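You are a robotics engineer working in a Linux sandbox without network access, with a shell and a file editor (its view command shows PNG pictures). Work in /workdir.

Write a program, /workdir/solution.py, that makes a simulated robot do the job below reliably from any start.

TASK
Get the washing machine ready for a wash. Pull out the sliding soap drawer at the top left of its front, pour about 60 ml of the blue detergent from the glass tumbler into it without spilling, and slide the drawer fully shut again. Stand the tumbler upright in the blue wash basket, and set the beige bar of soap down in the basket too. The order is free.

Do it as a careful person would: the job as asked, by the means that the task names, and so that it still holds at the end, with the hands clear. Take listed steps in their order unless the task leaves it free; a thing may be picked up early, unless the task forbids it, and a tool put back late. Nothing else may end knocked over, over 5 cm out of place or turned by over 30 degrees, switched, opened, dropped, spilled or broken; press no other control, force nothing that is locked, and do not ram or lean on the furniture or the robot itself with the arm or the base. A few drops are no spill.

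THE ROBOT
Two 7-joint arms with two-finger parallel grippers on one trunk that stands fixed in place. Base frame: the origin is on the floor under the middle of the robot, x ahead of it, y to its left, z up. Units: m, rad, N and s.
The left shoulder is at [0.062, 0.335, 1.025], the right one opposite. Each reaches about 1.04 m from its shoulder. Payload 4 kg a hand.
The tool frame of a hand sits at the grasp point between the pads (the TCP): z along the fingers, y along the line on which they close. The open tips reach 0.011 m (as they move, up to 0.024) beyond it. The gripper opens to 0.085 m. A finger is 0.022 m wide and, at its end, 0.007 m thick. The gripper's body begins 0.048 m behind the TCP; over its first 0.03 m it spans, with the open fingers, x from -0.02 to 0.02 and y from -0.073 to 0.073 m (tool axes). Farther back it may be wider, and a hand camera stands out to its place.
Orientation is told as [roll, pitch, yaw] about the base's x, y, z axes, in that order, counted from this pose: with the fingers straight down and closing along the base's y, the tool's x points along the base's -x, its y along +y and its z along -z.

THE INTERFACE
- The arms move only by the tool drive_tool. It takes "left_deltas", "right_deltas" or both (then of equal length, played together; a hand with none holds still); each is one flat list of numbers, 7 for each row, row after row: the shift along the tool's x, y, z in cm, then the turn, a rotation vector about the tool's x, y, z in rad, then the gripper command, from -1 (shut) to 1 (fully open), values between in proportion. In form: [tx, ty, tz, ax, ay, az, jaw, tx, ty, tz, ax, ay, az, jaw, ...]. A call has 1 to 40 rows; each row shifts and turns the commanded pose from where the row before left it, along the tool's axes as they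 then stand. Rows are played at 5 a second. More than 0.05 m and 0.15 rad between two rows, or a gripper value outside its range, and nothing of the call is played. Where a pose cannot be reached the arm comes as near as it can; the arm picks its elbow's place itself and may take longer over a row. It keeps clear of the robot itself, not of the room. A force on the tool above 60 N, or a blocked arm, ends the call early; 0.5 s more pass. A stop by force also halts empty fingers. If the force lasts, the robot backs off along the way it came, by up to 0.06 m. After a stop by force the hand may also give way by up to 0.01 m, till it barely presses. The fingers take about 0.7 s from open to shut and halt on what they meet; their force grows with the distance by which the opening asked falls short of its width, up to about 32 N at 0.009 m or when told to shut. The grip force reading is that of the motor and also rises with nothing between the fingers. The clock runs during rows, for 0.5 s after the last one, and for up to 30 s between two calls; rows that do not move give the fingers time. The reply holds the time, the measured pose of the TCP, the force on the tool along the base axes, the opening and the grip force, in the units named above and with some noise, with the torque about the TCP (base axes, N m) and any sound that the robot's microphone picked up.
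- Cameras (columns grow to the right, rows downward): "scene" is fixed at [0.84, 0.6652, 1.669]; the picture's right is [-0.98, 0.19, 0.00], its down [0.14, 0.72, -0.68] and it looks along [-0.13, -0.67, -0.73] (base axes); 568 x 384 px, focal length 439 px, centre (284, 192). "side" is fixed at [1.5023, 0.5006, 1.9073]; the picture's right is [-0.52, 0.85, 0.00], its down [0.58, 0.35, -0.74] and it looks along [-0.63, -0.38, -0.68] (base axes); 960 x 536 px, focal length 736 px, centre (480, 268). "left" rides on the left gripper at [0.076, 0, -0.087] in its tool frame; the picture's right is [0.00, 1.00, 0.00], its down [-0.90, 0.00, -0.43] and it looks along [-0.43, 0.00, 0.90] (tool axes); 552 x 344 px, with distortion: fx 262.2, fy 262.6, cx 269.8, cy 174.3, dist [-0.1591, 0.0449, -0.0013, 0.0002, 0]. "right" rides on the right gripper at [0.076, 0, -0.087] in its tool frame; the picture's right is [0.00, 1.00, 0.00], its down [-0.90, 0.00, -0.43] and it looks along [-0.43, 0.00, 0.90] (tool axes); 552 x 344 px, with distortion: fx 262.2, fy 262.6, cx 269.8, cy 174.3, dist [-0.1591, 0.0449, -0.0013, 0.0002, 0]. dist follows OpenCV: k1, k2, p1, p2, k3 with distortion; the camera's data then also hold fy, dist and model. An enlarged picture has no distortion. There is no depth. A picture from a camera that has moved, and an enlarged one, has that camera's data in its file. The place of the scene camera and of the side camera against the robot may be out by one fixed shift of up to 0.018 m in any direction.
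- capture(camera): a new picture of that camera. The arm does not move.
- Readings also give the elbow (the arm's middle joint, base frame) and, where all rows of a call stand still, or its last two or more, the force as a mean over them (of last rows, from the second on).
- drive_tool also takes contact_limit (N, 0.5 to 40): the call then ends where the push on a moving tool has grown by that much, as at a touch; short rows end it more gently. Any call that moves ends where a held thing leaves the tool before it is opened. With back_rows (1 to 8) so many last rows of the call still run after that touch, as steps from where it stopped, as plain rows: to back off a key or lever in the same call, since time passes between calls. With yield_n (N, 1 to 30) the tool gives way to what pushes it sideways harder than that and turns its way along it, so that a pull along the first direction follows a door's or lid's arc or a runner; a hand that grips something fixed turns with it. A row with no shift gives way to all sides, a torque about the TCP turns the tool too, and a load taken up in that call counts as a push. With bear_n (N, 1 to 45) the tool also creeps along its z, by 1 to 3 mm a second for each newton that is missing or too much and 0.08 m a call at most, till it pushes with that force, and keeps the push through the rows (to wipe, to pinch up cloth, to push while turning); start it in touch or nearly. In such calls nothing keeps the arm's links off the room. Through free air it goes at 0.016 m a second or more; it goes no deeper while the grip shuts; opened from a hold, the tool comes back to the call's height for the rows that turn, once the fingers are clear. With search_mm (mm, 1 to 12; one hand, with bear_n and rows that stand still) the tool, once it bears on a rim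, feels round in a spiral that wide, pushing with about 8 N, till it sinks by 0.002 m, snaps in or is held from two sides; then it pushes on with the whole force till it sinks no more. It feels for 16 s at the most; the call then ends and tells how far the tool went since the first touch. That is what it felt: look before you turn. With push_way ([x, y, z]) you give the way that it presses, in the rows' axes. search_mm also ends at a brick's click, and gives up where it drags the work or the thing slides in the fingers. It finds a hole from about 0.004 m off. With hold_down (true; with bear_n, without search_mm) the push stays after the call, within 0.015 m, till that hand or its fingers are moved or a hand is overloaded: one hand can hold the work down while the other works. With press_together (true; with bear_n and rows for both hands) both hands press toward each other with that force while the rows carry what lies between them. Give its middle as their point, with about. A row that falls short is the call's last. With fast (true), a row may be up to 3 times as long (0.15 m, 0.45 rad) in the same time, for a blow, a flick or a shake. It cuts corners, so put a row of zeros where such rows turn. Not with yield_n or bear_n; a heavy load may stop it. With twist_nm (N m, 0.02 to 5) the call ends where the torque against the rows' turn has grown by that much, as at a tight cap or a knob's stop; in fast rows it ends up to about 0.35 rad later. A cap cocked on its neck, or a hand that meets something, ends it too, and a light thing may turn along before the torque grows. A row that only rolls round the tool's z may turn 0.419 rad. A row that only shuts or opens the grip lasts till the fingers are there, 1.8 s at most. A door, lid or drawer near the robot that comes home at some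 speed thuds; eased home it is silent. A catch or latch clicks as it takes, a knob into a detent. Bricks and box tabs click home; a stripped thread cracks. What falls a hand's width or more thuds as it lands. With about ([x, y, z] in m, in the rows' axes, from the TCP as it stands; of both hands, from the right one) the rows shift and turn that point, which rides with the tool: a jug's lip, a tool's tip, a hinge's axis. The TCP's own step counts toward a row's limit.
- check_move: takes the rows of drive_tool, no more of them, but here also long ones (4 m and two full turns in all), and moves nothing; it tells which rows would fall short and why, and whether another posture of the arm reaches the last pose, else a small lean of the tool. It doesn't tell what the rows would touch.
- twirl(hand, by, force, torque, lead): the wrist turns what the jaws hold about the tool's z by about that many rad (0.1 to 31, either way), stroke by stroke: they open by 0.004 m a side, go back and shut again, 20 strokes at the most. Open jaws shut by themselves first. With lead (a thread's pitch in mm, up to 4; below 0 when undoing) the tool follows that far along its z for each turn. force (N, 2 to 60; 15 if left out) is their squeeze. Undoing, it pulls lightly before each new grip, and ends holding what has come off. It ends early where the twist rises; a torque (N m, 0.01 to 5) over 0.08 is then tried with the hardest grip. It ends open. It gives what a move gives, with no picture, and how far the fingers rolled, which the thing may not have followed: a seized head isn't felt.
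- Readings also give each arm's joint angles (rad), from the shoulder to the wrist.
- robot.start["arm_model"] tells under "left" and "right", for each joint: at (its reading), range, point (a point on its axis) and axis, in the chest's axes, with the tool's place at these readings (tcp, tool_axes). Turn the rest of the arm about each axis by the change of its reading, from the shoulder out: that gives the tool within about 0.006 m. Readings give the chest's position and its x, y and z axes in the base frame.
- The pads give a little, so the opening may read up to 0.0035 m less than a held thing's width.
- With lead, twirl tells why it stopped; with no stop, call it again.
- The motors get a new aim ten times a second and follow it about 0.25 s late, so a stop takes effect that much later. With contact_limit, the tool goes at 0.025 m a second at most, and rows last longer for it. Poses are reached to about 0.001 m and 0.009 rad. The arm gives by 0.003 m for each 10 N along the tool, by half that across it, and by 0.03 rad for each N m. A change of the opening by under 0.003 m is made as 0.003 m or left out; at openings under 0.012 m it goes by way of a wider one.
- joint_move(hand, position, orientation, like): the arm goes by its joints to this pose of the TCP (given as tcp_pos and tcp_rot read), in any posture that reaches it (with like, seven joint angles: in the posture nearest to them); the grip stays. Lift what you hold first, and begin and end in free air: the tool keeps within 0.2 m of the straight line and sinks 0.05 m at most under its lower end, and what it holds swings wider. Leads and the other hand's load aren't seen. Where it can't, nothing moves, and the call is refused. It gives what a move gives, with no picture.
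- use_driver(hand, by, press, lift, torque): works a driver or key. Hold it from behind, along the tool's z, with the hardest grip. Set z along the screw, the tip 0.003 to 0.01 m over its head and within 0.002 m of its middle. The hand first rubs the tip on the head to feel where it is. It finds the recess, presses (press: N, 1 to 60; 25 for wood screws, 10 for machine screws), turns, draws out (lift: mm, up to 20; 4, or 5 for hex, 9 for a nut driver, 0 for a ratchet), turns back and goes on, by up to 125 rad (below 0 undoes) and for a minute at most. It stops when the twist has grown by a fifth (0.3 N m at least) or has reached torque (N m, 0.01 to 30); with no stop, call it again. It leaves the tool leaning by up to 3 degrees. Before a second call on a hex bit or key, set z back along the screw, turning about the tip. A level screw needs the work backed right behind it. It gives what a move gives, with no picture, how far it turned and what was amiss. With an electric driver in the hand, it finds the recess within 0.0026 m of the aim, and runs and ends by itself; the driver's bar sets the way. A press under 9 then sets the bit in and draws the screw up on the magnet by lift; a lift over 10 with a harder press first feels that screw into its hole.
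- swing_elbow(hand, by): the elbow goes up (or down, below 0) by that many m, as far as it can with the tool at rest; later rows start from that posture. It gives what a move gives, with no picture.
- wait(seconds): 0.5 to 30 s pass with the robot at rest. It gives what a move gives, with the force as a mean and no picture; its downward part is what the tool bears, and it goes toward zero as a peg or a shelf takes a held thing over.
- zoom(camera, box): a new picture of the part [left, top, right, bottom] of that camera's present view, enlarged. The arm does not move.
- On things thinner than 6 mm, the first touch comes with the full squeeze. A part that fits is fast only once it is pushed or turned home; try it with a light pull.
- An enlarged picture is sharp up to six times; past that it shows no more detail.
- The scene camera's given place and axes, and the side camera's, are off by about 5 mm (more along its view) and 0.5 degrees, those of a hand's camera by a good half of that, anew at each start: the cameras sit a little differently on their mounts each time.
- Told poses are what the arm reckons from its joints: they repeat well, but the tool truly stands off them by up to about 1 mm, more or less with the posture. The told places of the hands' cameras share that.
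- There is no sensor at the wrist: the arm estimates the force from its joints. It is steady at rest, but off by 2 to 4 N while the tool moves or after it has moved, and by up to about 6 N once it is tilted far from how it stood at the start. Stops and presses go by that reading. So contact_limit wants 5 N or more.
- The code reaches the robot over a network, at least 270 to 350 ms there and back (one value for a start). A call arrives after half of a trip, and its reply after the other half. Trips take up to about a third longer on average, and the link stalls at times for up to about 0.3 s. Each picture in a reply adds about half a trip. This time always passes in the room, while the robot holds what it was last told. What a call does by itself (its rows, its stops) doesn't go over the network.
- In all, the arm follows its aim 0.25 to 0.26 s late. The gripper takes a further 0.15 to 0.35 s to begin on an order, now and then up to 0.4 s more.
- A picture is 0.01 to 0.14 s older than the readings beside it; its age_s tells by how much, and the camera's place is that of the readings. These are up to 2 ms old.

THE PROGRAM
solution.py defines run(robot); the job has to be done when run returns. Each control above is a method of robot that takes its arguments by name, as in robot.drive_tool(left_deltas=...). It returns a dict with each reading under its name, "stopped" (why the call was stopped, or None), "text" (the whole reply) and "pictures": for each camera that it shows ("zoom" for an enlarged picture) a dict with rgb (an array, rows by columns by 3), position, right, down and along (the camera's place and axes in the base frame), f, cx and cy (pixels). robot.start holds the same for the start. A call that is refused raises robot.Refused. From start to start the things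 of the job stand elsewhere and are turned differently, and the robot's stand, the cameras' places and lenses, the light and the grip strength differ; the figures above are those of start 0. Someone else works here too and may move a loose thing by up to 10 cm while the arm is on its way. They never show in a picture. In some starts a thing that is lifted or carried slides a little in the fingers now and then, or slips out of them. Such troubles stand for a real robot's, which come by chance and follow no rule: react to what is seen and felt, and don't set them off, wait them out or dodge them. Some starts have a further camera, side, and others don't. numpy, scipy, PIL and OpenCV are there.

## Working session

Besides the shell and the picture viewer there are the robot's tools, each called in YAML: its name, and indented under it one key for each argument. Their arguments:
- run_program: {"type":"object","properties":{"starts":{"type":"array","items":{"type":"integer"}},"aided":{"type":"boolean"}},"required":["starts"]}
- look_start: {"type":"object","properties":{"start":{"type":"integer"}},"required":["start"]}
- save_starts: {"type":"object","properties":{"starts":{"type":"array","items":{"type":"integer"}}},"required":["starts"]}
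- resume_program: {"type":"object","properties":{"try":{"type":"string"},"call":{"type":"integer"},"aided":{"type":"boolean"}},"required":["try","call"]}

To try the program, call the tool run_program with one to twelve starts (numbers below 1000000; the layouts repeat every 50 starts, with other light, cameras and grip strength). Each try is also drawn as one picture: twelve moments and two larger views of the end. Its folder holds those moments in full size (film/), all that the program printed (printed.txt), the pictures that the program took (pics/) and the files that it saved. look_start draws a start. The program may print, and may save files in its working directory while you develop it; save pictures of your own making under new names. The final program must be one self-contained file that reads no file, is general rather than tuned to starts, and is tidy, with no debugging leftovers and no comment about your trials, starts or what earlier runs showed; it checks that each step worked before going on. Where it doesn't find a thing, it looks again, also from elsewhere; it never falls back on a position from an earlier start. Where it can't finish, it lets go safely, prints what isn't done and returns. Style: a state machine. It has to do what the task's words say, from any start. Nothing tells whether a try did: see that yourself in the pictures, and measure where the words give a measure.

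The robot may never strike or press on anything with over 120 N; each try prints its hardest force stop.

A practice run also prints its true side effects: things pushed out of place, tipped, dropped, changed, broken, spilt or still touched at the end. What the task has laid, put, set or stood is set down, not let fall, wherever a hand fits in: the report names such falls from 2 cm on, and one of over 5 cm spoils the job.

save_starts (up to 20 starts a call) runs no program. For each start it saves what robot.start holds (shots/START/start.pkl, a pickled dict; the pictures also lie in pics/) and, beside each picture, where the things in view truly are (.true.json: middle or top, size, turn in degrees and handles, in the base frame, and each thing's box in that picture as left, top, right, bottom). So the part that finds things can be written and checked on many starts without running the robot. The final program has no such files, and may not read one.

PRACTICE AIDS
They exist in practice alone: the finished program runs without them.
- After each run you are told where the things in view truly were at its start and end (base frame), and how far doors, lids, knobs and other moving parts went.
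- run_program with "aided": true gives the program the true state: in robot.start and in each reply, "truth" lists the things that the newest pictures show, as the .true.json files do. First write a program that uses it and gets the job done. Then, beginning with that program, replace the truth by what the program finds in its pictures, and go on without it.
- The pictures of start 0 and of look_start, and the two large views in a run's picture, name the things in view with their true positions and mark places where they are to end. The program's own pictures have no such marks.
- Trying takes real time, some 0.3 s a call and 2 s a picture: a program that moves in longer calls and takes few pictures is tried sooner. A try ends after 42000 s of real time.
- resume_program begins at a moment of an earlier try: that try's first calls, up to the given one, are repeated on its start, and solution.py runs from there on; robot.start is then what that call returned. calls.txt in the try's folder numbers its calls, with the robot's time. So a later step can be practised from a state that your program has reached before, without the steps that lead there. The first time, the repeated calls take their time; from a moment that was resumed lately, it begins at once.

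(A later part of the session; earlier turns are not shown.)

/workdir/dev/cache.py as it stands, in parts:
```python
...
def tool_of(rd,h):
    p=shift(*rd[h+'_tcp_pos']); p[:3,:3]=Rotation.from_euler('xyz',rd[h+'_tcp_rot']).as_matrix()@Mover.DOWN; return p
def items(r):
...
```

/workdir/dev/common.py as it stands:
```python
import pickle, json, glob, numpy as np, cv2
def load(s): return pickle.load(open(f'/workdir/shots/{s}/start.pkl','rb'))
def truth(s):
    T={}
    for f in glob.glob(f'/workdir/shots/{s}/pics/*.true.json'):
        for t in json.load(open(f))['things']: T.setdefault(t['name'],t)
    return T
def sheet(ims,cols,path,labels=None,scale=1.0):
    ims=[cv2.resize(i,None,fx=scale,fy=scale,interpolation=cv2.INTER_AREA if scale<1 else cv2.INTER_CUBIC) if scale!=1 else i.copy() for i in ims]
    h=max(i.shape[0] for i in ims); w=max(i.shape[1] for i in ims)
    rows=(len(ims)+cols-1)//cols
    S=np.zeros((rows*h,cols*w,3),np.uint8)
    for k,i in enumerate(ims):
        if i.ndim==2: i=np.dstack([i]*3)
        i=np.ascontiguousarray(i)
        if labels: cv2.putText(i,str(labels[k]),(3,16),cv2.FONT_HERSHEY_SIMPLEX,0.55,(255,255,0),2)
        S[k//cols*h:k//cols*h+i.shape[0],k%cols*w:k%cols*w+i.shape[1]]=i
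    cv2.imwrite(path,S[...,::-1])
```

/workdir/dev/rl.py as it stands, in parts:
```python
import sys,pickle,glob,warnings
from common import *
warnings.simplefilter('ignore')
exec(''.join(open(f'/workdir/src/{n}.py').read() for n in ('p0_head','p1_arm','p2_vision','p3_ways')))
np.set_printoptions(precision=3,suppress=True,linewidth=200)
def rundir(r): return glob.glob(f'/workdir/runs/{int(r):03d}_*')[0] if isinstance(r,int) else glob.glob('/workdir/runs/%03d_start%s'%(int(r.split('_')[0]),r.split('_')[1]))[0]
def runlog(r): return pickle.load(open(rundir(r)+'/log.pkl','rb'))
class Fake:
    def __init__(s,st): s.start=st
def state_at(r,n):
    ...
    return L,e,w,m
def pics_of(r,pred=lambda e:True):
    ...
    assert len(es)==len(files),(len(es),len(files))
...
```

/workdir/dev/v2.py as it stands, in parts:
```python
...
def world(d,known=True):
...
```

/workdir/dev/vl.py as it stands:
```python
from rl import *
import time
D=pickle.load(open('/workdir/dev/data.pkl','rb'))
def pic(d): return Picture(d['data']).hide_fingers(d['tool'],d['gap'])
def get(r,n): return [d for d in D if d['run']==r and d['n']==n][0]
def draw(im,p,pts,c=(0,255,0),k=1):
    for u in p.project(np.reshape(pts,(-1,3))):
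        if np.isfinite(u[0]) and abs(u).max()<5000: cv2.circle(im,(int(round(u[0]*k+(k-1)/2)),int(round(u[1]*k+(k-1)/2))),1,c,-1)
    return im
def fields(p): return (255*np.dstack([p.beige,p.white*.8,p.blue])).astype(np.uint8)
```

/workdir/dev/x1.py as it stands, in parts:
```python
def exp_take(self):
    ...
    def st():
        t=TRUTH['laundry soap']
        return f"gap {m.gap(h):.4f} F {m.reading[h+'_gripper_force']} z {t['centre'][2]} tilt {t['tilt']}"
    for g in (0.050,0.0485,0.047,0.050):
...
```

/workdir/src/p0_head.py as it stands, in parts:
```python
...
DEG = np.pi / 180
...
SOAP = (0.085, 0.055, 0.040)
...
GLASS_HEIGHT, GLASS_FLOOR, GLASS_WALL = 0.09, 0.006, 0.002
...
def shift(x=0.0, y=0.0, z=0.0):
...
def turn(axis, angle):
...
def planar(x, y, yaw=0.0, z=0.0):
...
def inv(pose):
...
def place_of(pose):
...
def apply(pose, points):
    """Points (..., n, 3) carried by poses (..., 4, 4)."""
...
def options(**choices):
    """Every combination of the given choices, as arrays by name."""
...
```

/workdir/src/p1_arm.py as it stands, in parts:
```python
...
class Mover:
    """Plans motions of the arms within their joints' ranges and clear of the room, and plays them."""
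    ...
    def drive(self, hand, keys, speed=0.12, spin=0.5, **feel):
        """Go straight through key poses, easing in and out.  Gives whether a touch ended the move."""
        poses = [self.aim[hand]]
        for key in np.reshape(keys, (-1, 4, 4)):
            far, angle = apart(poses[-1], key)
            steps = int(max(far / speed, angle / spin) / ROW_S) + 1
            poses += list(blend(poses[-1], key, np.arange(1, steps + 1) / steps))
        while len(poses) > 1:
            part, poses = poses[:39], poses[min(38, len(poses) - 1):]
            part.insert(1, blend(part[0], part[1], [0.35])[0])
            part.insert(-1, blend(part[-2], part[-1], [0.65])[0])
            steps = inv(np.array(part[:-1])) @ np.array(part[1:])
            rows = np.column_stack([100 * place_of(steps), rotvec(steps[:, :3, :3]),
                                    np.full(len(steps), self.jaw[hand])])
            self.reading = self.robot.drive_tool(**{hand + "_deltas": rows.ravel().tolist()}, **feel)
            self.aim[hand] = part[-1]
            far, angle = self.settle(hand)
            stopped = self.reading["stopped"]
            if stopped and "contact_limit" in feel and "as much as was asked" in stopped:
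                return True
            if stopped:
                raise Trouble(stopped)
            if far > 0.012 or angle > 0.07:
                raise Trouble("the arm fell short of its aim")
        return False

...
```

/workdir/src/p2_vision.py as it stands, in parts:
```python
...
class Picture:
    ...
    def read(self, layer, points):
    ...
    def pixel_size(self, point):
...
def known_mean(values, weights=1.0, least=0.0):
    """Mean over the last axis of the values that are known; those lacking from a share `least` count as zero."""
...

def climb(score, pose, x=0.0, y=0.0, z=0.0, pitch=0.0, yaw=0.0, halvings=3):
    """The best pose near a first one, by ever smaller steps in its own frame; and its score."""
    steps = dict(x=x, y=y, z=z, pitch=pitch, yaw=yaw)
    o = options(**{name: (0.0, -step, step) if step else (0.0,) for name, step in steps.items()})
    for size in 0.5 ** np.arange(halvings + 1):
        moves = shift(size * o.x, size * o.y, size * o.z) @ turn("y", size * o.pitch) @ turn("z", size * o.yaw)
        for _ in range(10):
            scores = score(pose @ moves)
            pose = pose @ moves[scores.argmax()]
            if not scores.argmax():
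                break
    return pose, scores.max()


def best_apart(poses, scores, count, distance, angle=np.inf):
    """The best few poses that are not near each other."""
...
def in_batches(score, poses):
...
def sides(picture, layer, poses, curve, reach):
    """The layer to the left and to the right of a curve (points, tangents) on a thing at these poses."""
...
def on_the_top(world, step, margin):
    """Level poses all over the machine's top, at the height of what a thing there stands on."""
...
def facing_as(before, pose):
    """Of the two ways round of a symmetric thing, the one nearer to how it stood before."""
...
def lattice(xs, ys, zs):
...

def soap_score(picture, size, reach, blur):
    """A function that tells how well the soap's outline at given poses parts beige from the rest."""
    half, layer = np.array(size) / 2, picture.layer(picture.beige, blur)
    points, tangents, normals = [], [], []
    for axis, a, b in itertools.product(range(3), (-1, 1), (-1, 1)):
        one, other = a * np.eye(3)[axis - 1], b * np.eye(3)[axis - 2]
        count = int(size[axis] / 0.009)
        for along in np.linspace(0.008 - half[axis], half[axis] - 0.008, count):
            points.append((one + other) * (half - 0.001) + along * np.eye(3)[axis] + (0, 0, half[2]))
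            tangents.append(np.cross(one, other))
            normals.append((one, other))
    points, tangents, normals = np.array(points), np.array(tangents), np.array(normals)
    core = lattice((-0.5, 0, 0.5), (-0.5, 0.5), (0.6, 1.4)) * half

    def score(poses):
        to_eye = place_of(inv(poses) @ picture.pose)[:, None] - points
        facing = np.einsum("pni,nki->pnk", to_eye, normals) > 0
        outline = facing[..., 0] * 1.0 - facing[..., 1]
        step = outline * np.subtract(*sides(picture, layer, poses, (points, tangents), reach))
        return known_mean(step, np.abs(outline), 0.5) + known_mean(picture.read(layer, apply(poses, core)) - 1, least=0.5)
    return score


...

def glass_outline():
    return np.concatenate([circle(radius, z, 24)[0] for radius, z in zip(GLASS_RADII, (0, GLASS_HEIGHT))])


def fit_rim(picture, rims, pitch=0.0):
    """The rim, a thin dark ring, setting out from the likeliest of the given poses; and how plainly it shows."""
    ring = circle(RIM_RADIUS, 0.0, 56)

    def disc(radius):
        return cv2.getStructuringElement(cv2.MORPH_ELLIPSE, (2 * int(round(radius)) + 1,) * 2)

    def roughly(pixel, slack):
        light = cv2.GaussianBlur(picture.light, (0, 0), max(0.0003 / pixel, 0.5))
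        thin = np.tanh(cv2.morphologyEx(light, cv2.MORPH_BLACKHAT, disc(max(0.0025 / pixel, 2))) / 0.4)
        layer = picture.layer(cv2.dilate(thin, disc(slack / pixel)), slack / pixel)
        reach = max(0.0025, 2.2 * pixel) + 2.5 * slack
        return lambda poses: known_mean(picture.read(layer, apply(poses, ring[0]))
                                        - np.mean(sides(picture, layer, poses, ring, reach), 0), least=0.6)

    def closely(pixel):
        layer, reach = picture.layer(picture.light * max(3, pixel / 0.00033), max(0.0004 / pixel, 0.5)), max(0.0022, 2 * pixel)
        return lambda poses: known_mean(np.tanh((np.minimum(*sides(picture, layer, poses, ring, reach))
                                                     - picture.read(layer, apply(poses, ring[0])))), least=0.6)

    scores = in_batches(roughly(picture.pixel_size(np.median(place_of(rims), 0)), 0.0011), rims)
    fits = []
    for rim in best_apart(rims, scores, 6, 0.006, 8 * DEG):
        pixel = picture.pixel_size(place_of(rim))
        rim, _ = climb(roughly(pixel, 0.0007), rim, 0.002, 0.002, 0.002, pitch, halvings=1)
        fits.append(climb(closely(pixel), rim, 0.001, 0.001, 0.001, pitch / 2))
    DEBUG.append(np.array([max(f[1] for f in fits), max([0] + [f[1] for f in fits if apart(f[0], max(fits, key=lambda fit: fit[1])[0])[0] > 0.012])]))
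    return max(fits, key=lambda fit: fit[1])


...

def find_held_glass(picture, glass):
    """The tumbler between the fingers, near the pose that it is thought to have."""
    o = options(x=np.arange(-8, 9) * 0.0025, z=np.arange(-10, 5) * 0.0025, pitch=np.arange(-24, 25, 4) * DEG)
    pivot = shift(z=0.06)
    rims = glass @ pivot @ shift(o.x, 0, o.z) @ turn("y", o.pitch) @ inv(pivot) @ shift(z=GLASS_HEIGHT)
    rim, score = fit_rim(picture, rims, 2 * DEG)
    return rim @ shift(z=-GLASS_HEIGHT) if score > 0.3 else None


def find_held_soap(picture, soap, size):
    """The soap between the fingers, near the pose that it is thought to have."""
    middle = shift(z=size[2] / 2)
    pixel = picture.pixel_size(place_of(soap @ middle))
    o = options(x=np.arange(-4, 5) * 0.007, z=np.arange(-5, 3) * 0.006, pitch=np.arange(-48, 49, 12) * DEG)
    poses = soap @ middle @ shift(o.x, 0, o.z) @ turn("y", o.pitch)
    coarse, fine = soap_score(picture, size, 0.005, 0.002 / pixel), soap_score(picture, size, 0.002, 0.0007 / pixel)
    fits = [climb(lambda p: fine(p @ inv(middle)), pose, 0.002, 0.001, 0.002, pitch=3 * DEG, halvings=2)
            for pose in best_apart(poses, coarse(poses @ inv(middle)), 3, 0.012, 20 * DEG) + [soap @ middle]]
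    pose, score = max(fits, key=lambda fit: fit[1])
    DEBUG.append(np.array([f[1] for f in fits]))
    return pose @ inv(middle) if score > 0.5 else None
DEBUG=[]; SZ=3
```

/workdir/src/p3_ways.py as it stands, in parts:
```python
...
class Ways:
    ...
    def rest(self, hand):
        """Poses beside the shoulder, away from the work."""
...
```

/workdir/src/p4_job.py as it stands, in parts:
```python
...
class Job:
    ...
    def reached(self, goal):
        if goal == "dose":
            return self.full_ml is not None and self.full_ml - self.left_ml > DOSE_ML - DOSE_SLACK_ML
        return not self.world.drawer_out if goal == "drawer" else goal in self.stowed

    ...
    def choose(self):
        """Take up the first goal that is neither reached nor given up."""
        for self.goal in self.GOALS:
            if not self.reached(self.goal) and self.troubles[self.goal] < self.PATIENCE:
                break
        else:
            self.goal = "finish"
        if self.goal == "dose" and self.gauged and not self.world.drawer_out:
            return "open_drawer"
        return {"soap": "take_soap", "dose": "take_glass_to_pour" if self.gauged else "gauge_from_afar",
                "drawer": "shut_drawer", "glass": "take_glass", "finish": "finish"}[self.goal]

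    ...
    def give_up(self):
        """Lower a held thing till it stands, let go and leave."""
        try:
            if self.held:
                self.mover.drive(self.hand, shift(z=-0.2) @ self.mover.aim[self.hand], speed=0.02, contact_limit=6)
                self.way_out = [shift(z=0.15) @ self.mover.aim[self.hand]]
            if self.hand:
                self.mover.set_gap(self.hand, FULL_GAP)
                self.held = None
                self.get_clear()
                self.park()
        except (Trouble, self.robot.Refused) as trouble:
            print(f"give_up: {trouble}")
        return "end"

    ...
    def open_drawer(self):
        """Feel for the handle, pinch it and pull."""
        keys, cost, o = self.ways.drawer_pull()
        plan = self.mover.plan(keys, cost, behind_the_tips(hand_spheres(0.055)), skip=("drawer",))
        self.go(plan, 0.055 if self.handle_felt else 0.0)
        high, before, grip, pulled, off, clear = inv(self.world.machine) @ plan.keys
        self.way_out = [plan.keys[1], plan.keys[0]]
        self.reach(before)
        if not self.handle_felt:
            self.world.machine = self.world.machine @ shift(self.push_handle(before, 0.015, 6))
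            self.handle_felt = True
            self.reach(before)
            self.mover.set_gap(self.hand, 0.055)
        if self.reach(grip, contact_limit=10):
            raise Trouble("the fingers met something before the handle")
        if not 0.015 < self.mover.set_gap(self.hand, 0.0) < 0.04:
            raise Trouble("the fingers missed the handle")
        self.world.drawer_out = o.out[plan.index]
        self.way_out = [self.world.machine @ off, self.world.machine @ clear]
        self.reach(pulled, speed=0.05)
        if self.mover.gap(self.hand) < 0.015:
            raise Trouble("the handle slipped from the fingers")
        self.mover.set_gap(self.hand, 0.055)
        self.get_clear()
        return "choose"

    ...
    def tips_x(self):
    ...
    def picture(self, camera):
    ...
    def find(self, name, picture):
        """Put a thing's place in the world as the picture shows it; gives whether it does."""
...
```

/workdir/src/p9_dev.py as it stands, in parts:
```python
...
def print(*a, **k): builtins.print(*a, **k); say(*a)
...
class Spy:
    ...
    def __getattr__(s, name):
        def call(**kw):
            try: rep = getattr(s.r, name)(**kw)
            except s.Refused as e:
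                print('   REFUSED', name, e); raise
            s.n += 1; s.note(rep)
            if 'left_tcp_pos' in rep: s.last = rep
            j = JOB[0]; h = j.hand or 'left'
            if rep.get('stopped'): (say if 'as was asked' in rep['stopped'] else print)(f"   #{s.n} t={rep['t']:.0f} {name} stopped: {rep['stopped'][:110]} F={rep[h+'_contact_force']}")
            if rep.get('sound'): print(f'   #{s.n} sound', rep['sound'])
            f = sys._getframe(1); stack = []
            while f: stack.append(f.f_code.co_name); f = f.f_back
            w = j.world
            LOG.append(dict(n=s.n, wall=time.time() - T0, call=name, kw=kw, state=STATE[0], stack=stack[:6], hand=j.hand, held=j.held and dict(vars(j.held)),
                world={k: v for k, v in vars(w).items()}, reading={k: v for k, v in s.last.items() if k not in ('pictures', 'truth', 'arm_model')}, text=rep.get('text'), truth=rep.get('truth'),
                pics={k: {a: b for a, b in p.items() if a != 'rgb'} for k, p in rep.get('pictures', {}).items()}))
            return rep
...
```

View /workdir/dev/a.png

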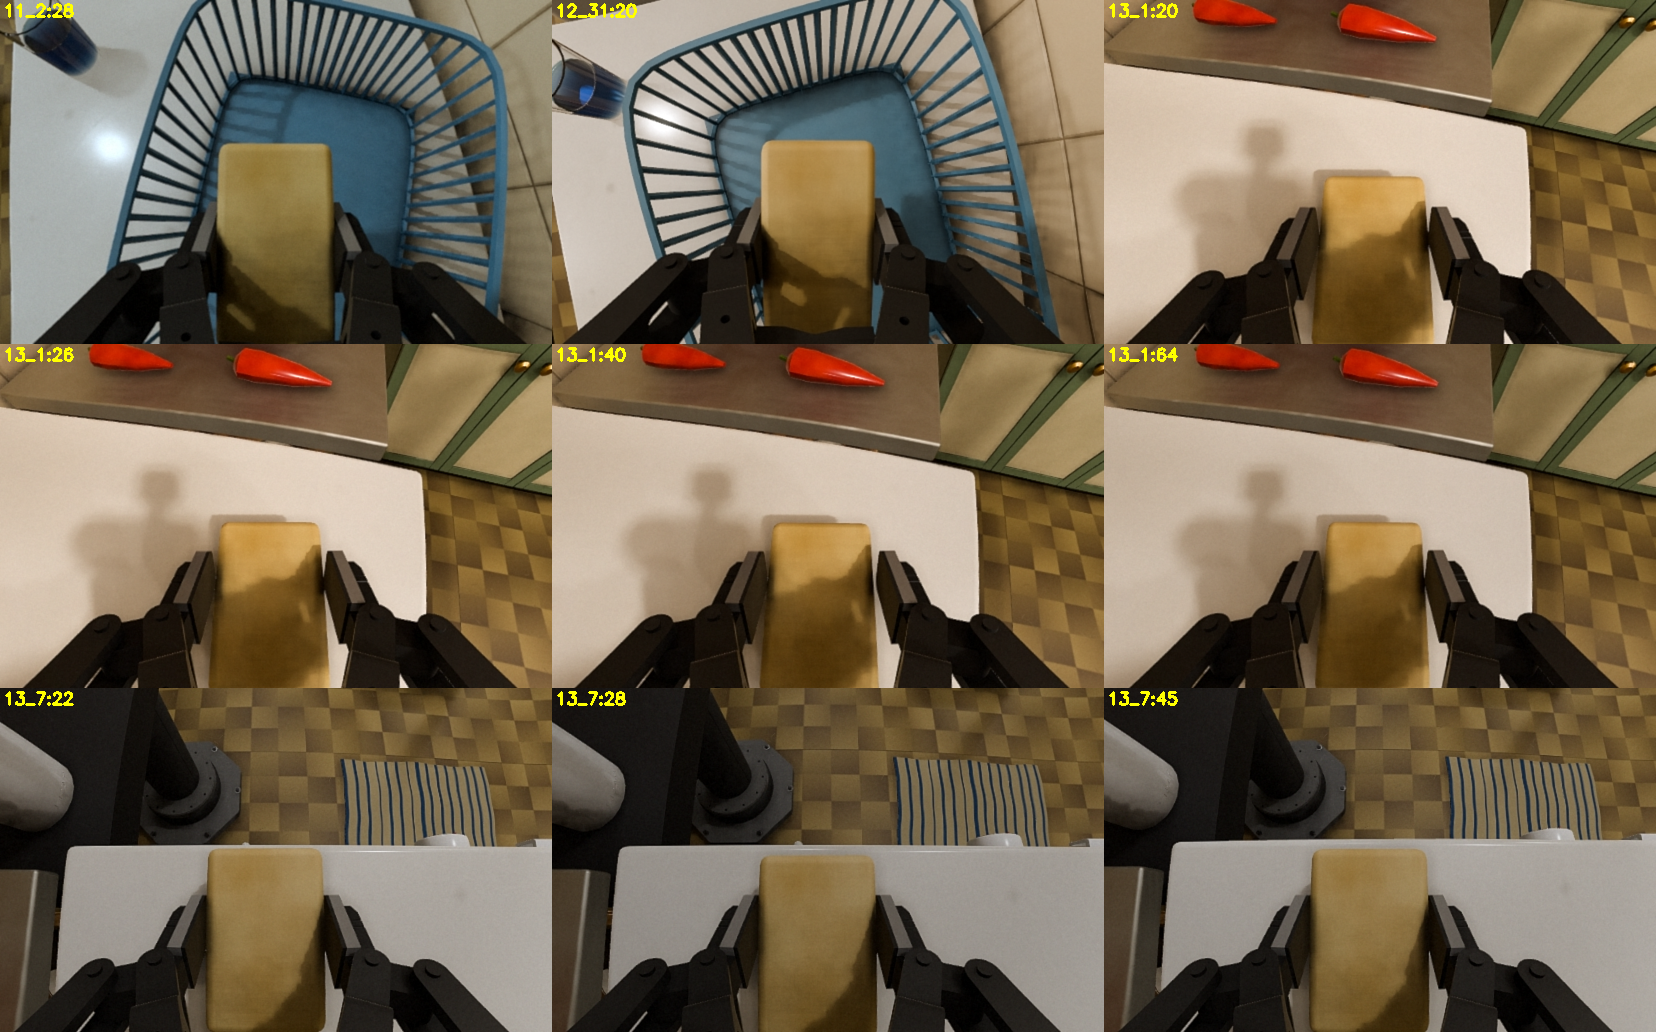

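```bash
cd /workdir/dev; python - <<'EOF'
f='/workdir/src/p2_vision.py'; s=open(f).read()
a=s.index("def find_held_glass"); b=s.index("DEBUG=[]")
s=s[:a]+'''def find_held_glass(picture, glass):
    """The tumbler between the fingers: where it is thought to be, or else slid from there."""
    for x, z in ((np.arange(-2, 3), np.arange(-3, 4)), (np.arange(-7, 8), np.arange(-12, 5))):
        o = options(x=x * 0.002, y=(-0.002, 0, 0.002), z=z * 0.002)
        rim, score = fit_rim(picture, glass @ shift(o.x, o.y, o.z + GLASS_HEIGHT))
        if score > 0.35:
            return rim @ shift(z=-GLASS_HEIGHT)
    return None


def find_held_soap(picture, soap, size):
    """The soap between the fingers: where it is thought to be, or else slid from there."""
    pixel = picture.pixel_size(place_of(soap) + (0, 0, size[2]))
    o = options(x=np.arange(-6, 7) * 0.004, z=np.arange(-8, 6) * 0.004)
    poses = soap @ shift(o.x, 0, o.z)
    coarse, fine = soap_score(picture, size, 0.005, 0.002 / pixel), soap_score(picture, size, 0.002, 0.0007 / pixel)
    pose, _ = climb(coarse, poses[coarse(poses).argmax()], 0.002, 0.002, 0.002, halvings=0)
    pose, score = climb(fine, pose, 0.002, 0.001, 0.002, halvings=2)
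    DEBUG.append(np.array([score]))
    return pose if score > 0.4 else None
'''+s[b:]
s=s.replace("def fit_rim(picture, rims, pitch=0.0)","def fit_rim(picture, rims)").replace("0.002, 0.002, 0.002, pitch, halvings=1","0.002, 0.002, 0.002, halvings=1").replace("0.001, 0.001, 0.001, pitch / 2)","0.001, 0.001, 0.001)").replace("6, 0.006, 8 * DEG)","6, 0.006)")
s=s.replace("z=0.0, pitch=0.0, yaw=0.0, halvings=3","z=0.0, yaw=0.0, halvings=3").replace("z=z, pitch=pitch, yaw=yaw","z=z, yaw=yaw").replace(' @ turn("y", size * o.pitch)','')
open(f,'w').write(s)
EOF
cat > v7.py <<'EOF'
from vl import *
out=[]
for d in D:
    if d['held'] and d['call']=='capture':
        g=d['tool']@inv(d['held']['grip']); n=d['held']['name']
    elif d['run'][:2]=='13' and d['gap']<.06: g=d['true']['soap']; g=facing_as(planar(0,0,np.arctan2(d['tool'][1,2],d['tool'][0,2])),g); n='soap'
    else: continue
    p=pic(d); DEBUG.clear(); t=time.time()
    m=find_held_glass(p,g) if n=='glass' else find_held_soap(p,g,SOAP)
    out.append(f"{d['run']}:{d['n']}{n[0]} {DEBUG[-1][0]:.2f} {None if m is None else (place_of(inv(g)@m)*1000).round().astype(int)}")
print(' | '.join(out))
EOF
python v7.py | tr -s ' '
```

```text
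11_2:28s 0.71 [ -6 2 -14] | 11_2:67g 0.70 [ 1 4 -4] | 11_2:69g 0.59 [ 1 4 -4] | 11_2:71g 0.68 [ 1 4 -2] | 11_2:73g 0.67 [ 2 3 -3] | 11_2:75g 0.56 [ 2 3 -3] | 11_2:77g 0.61 [ 2 3 -3] | 11_2:82g 0.57 [ 1 4 -3] | 11_2:84g 0.32 None | 11_2:117g 1.00 [ 0 -2 1] | 11_2:119g 0.97 [ 0 -2 0] | 12_1:112g 0.41 [-5 -1 5] | 12_1:114g 0.60 [-4 0 7] | 12_1:116g 0.66 [-2 0 5] | 12_1:118g 0.79 [-3 0 6] | 12_1:120g 0.65 [-4 -1 5] | 12_1:122g 0.44 [-4 0 4] | 12_1:129g 0.34 None | 12_1:196g 0.79 [-2 -1 1] | 12_1:198g 0.83 [-2 0 0] | 12_7:120g 0.36 [-3 3 1] | 12_7:122g 0.54 [-3 3 2] | 12_7:124g 0.80 [-2 2 0] | 12_7:126g 0.76 [-3 2 1] | 12_7:128g 0.62 [-4 2 2] | 12_7:130g 0.61 [-3 3 0] | 12_7:135g 0.56 [-3 2 2] | 12_7:137g 0.42 [-4 3 1] | 12_7:173g 0.97 [1 3 1] | 12_7:175g 0.95 [0 3 1] | 12_31:20s 0.77 [ -3 0 -10] | 12_31:55g 0.48 [ 2 1 -1] | 12_31:57g 0.69 [ 2 2 -1] | 12_31:59g 0.64 [ 3 2 -2] | 12_31:61g 0.64 [ 3 2 -2] | 12_31:63g 0.56 [ 4 1 -3] | 12_31:65g 0.45 [ 4 2 -3] | 12_31:70g 0.70 [ 2 2 -1] | 12_31:72g 0.59 [ 2 2 -1] | 12_31:96g 0.99 [ 3 2 -4] | 12_31:98g 0.73 [ 2 3 -4] | 12_48:114g 0.52 [ 2 -1 -2] | 12_48:116g 0.59 [ 1 -2 -1] | 12_48:118g 0.59 [ 2 -2 -1] | 12_48:120g 0.60 [ 3 -2 -2] | 12_48:122g 0.64 [ 3 -2 -1] | 12_48:124g 0.64 [ 3 -2 -2] | 12_48:129g 0.58 [ 1 -2 -1] | 12_48:131g 0.55 [ 1 -1 -2] | 12_48:162g 0.97 [ 3 -1 -2] | 12_48:164g 0.69 [ 7 -1 0] | 13_1:20s 0.84 [ 3 -1 -6] | 13_1:26s 0.78 [ 4 -1 -8] | 13_1:40s 0.90 [ 4 -2 -9] | 13_1:64s 0.76 [ 3 -3 -8] | 13_7:22s 0.62 [-1 2 1] | 13_7:28s 0.65 [ 2 2 -5] | 13_7:45s 0.44 [ 2 4 -9] | 13_7:51s 0.66 [0 2 0] | 13_7:69s 0.63 [ 1 1 -1] | 13_31:14s 0.97 [ 2 0 -2] | 13_31:29s 0.92 [ 1 2 -4] | 13_31:41s 0.92 [ 2 1 -3] | 13_31:53s 0.92 [ 2 2 -3] | 13_48:23s 0.86 [ 4 0 -6]
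```

```bash
cd /workdir/dev; python - <<'EOF'
f='/workdir/src/p2_vision.py'; s=open(f).read()
a=s.index("def soap_score"); b=s.index("def glass_outline")
s=s[:a]+'''def soap_score(picture, size, reach, pixel):
    """A function that tells how well the soap's outline at given poses parts beige from the rest."""
    half, layer = np.array(size) / 2, picture.layer(picture.beige, max(0.5 * reach / pixel, 0.5))
    points, tangents, normals = [], [], []
    for axis, a, b in itertools.product(range(3), (-1, 1), (-1, 1)):
        one, other = a * np.eye(3)[axis - 1], b * np.eye(3)[axis - 2]
        for along in np.linspace(0.007 - half[axis], half[axis] - 0.007, int(size[axis] / 0.007)):
            points.append((one + other) * (half - 0.0005) + along * np.eye(3)[axis] + (0, 0, half[2]))
            tangents.append(np.cross(one, other))
            normals.append((one, other))
    points, tangents, normals = np.array(points), np.array(tangents), np.array(normals)
    core = lattice((-0.5, 0, 0.5), (-0.5, 0.5), (0.6, 1.4)) * half

    def score(poses):
        to_eye = place_of(inv(poses) @ picture.pose)[:, None] - points
        facing = np.einsum("pni,nki->pnk", to_eye, normals) > 0
        outline = facing[..., 0] * 1.0 - facing[..., 1]
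        step = outline * np.subtract(*sides(picture, layer, poses, (points, tangents), reach))
        filled = picture.read(layer, apply(poses, core))
        return known_mean(step, np.abs(outline), 0.4) + known_mean(np.minimum(filled - 0.8, 0), least=0.5)
    return score


def fit_soap(picture, size, poses, **freedom):
    """The soap's pose, setting out from the likeliest of the given ones; and how plainly it shows."""
    pixel = picture.pixel_size(np.median(place_of(poses), 0) + (0, 0, size[2]))
    coarse, middling, fine = (soap_score(picture, size, reach, pixel) for reach in (0.007, 0.003, 0.0012))
    fits = []
    for pose in best_apart(poses, in_batches(coarse, poses), 3, 0.015, 30 * DEG):
        pose, _ = climb(middling, pose, halvings=1, **freedom)
        pose, _ = climb(fine, pose, halvings=2, **{name: step / 3 for name, step in freedom.items()})
        fits.append((pose, middling(pose[None])[0]))
    return max(fits, key=lambda fit: fit[1])


def find_soap(picture, world):
    """The soap's pose, and its length, width and height as it lies."""
    spots = on_the_top(world, 0.01, 0.015)
    beige = picture.read(picture.layer(picture.beige, 2), place_of(spots) + (0, 0, 0.02))
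    poses = (spots[beige > 0.6, None] @ turn("z", np.arange(0, 180, 15) * DEG)).reshape(-1, 4, 4)
    if not len(poses):
        return None, None
    a, b, c = SOAP
    fits = [(*fit_soap(picture, size, poses, x=0.004, y=0.004, yaw=6 * DEG), size) for size in (SOAP, (a, c, b), (b, c, a))]
    pose, score, size = max(fits, key=lambda fit: fit[1] + 0.15 * (fit[2] == world.soap_size))
    DEBUG.append(np.array([f[1] for f in fits]))
    return (facing_as(world.soap, pose), size) if score > 0.5 else (None, None)


def find_held_soap(picture, soap, size):
    """The soap between the fingers: where it is thought to be, or else slid from there."""
    o = options(x=np.arange(-6, 7) * 0.004, z=np.arange(-8, 6) * 0.004)
    pose, score = fit_soap(picture, size, soap @ shift(o.x, 0, o.z), x=0.003, y=0.002, z=0.004)
    DEBUG.append(np.array([score]))
    return pose if score > 0.35 else None


# ---- the tumbler

'''+s[b:]
a=s.rindex("\n\ndef find_held_soap"); b=s.index("DEBUG=[]")
s=s[:a]+s[b:]
s=s.replace("if score > 0.35:\n            return rim","if score > 0.3:\n            return rim")
open(f,'w').write(s)
EOF
python v7.py | tr -s ' ' | tr '|' '\n' | grep 's ' | paste -s; OMP_NUM_THREADS=1 python v2.py soap | grep -v "NONE\|None" | cut -d' ' -f1,2,4- | tr -s ' ' | paste - - - - | cut -c1-200
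```

```text
11_2:28s 0.69 [ -7 2 -18] 	 12_31:20s 0.74 [ -3 0 -12] 	 13_1:20s 0.67 [ 1 -2 -4] 	 13_1:26s 0.55 [ 2 -2 -5] 	 13_1:40s 0.61 [ 2 -2 -7] 	 13_1:64s 0.64 [ 1 -4 -5] 	 13_7:22s 0.61 [ 0 2 -2] 	 13_7:28s 0.68 [ 0 1 -2] 	 13_7:45s 0.68 [ 0 1 -1] 	 13_7:51s 0.69 [-1 1 -2] 	 13_7:69s 0.62 [ 1 1 -4] 	 13_31:14s 0.95 [ 1 0 -5] 	 13_31:29s 0.89 [ 2 1 -5] 	 13_31:41s 0.89 [ 2 2 -5] 	 13_31:53s 0.89 [ 2 2 -5] 	 13_48:23s 0.86 [ 4 0 -8]
11_2 8 [0.69 0.62 0.42] [ 0 -5] 0	11_2 18 [0.84 0.51 0.59] [-1 2] 0	11_2 20 [0.94 0.46 0.76] [0 2] 0	11_2 22 [0.94 0.45 0.8 ] [0 2] 0
11_2 33 [0.77 0.47 0.73] [-1 0] 1	11_2 108 [0.56 0.49 0.27] [ 0 -3] 0	11_2 112 [0.3 0.3 0.53] [24 46] -11	11_2 117 [0.66 0.49 0.31] [ 0 -3] 1
12_1 7 [0.86 0.45 0.54] [-6 -3] 0	12_1 16 [0.87 0.44 0.53] [-1 2] 1	12_1 18 [0.9 0.46 0.67] [0 2] 1	12_1 20 [0.91 0.52 0.83] [0 2] 1
12_7 10 [0.81 0.66 0.44] [-1 1] 0	12_7 17 [0.85 0.57 0.66] [-1 -1] 0	12_7 19 [0.9 0.42 0.75] [ 0 -1] 0	12_7 21 [0.91 0.42 0.77] [ 0 -1] 0
12_31 5 [0.79 0.47 0.52] [ 2 -1] 0	12_31 10 [0.9 0.46 0.53] [-1 -1] 0	12_31 12 [0.85 0.44 0.75] [-1 -1] 0	12_31 14 [0.81 0.44 0.78] [-1 -1] 0
12_31 25 [0.58 0.46 0.75] [-14 -1] 0	12_48 8 [0.75 0.48 0.37] [-1 -4] 1	12_48 19 [0.74 0.43 0.53] [2 1] 1	12_48 21 [0.82 0.44 0.66] [3 0] 1
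12_48 23 [0.84 0.49 0.75] [3 0] 1	13_1 7 [0.86 0.45 0.54] [-6 -3] 0	13_1 32 [0.77 0.62 0.75] [1 4] 1	13_1 40 [0.65 0.49 0.56] [1 4] 1
13_7 10 [0.79 0.68 0.44] [-1 2] 0	13_7 37 [0.92 0.57 0.74] [ 1 -1] 0	13_31 5 [0.78 0.46 0.54] [ 2 -1] -1	13_31 21 [0.76 0.53 0.63] [-2 0] 0
13_31 29 [0.84 0.66 0.55] [-2 -2] 0	13_31 41 [0.85 0.65 0.66] [-2 -2] 0	13_31 53 [0.84 0.65 0.66] [-2 -2] 0	13_48 8 [0.75 0.46 0.38] [-1 -3] 1
14_1 7 [0.87 0.45 0.54] [-6 -3] 0	14_7 10 [0.81 0.65 0.44] [-1 1] 0	14_48 8 [0.74 0.5 0.38] [-1 -3] 0	
```

```bash
cd /workdir/dev; cat > v9.py <<'EOF'
from rl import *
for r in ['11_2','12_1','12_7','12_31','12_48']:
    L=runlog(r); k=0
    for e in L['log']:
        if e['call']=='drive_tool' and ('push_handle' in e['stack'] or e['state']=='open_drawer' and 'reach' in e['stack'] and e['world']['drawer_out']>0):
            k+=1
            if k>7: break
            h=e['hand']; rd=e['reading']; p=shift(*rd[h+'_tcp_pos']); p[:3,:3]=Rotation.from_euler('xyz',rd[h+'_tcp_rot']).as_matrix()@Mover.DOWN
            M=inv(e['world']['machine']); tx=e['text']; i=tx.find('heard')
            print(r,e['n'],e['state'][:4],h[0],'tips %.4f'%tips_x(M@p,0.0),(M[:3,:3]@rd[h+'_contact_force']).round(0),e['kw'].get('contact_limit'),(rd['stopped'] or '')[:20],tx[i:i+30].split('\n')[0] if i>=0 else '', 'grip',rd[h+'_gripper_force'])
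print(list(rd.keys()))
EOF
python v9.py
```

```text
11_2 43 open l tips -0.0153 [ 0.  3. -1.] 6   grip 19.5
11_2 44 open l tips 0.0004 [-0.  5. -0.] 6 stopped in row 14 (l  grip 25.4
11_2 49 open l tips -0.1494 [4. 6. 2.] None   grip 34.8
11_2 96 shut l tips -0.0143 [ 0.  4. -0.] 14   grip 24.6
11_2 97 shut l tips -0.0035 [-3.  4. -0.] 14 stopped in row 13 (l  grip 25.2
11_2 98 shut l tips 0.0001 [-2.  3. -0.] 26 stopped in row 12 (l heard: click grip 25.2
12_1 84 open l tips -0.0149 [0. 2. 1.] 6   grip 20.2
12_1 85 open l tips 0.0007 [-2.  1.  0.] 6 stopped in row 14 (l  grip 20.2
12_1 90 open l tips -0.1524 [ 3. -1.  5.] None   grip 38.0
12_1 139 shut r tips -0.0164 [-4.  2. -2.] 18   grip 27.7
12_1 140 shut r tips 0.0022 [-15.  -3.   1.] 18  heard: click grip 28.1
12_1 148 shut r tips -0.0167 [-2.  2. -1.] 18   grip 30.2
12_1 149 shut r tips 0.0023 [-18.  -3.   1.] 18   grip 31.1
12_7 93 open l tips -0.0146 [4. 3. 1.] 6   grip 19.9
12_7 94 open l tips 0.0005 [4. 2. 0.] 6 stopped in row 15 (l  grip 14.4
12_7 99 open l tips -0.1488 [ 5. -0.  5.] None   grip 23.5
12_7 153 shut l tips -0.0145 [1. 3. 3.] 18   grip 13.8
12_7 154 shut l tips 0.0001 [1. 1. 2.] 18 stopped in row 17 (l heard: click grip 14.2
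12_31 33 open l tips -0.0154 [ 3. -0. -2.] 6   grip 30.5
12_31 34 open l tips 0.0001 [ 2. -0. -1.] 6 stopped in row 13 (l  grip 28.2
12_31 39 open l tips -0.1285 [ 1. -2.  2.] None   grip 37.5
12_31 82 shut l tips -0.0150 [ 0. -1.  0.] 18   grip 29.8
12_31 83 shut l tips 0.0013 [-1. -1.  0.] 18 stopped in row 19 (l heard: click grip 28.9
12_48 90 open l tips -0.0151 [-3. -3.  2.] 6   grip 32.3
12_48 91 open l tips 0.0005 [-4. -3.  1.] 6 stopped in row 14 (l  grip 29.8
12_48 96 open l tips -0.1490 [-1. -2.  3.] None   grip 39.7
12_48 143 shut l tips -0.0134 [-5. -3.  1.] 18   grip 30.1
12_48 144 shut l tips 0.0002 [-5. -4.  1.] 18 stopped in row 16 (l heard: click grip 29.4
['stopped', 'text', 't', 'left_tcp_pos', 'left_tcp_rot', 'left_contact_force', 'left_ft_torque', 'left_finger_gap', 'left_gripper_force', 'left_joint angles', 'left_elbow', 'right_tcp_pos', 'right_tcp_rot', 'right_contact_force', 'right_ft_torque', 'right_finger_gap', 'right_gripper_force', 'right_joint angles', 'right_elbow', "left joints allow a turn about the tool's z of", 'chest position', 'chest axes', 'heard', 'stopped in row 16 (left hand)']
```

```bash
cd /workdir; ls; ls src dev; wc -l src/*; cat build.sh
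```

```text
__pycache__
build.sh
dev
pics
runs
shots
solution.py
src
start0
dev:
a.png
b.png
cache.py
common.py
data.pkl
e1.py
e2.py
e3.py
e4.py
e5.py
kin0.py
lib0.py
libx.py
meas.py
p1.txt
p2.txt
plantest.py
pt.sh
rl.py
survey.py
t1.py
v0.py
v1.py
v2.py
v3.py
v4.py
v5.py
v6.py
v7.py
v8.py
v9.py
vl.py
x1.py

src:
p0_head.py
p1_arm.py
p2_stub.py
p2_vision.py
p3_ways.py
p4_job.py
p9_dev.py
  148 src/p0_head.py
  447 src/p1_arm.py
   36 src/p2_stub.py
  416 src/p2_vision.py
  305 src/p3_ways.py
  454 src/p4_job.py
   58 src/p9_dev.py
 1864 total
#!/bin/bash
cd /workdir/src
case $1 in
 stub) cat p0_head.py p1_arm.py p2_stub.py p3_ways.py p4_job.py p9_dev.py > ../solution.py;;
 dev) cat p0_head.py p1_arm.py p2_vision.py p3_ways.py p4_job.py p9_dev.py > ../solution.py;;
 final) cat p0_head.py p1_arm.py p2_vision.py p3_ways.py p4_job.py > ../solution.py;;
esac
python -m py_compile ../solution.py && wc -l ../solution.py
```

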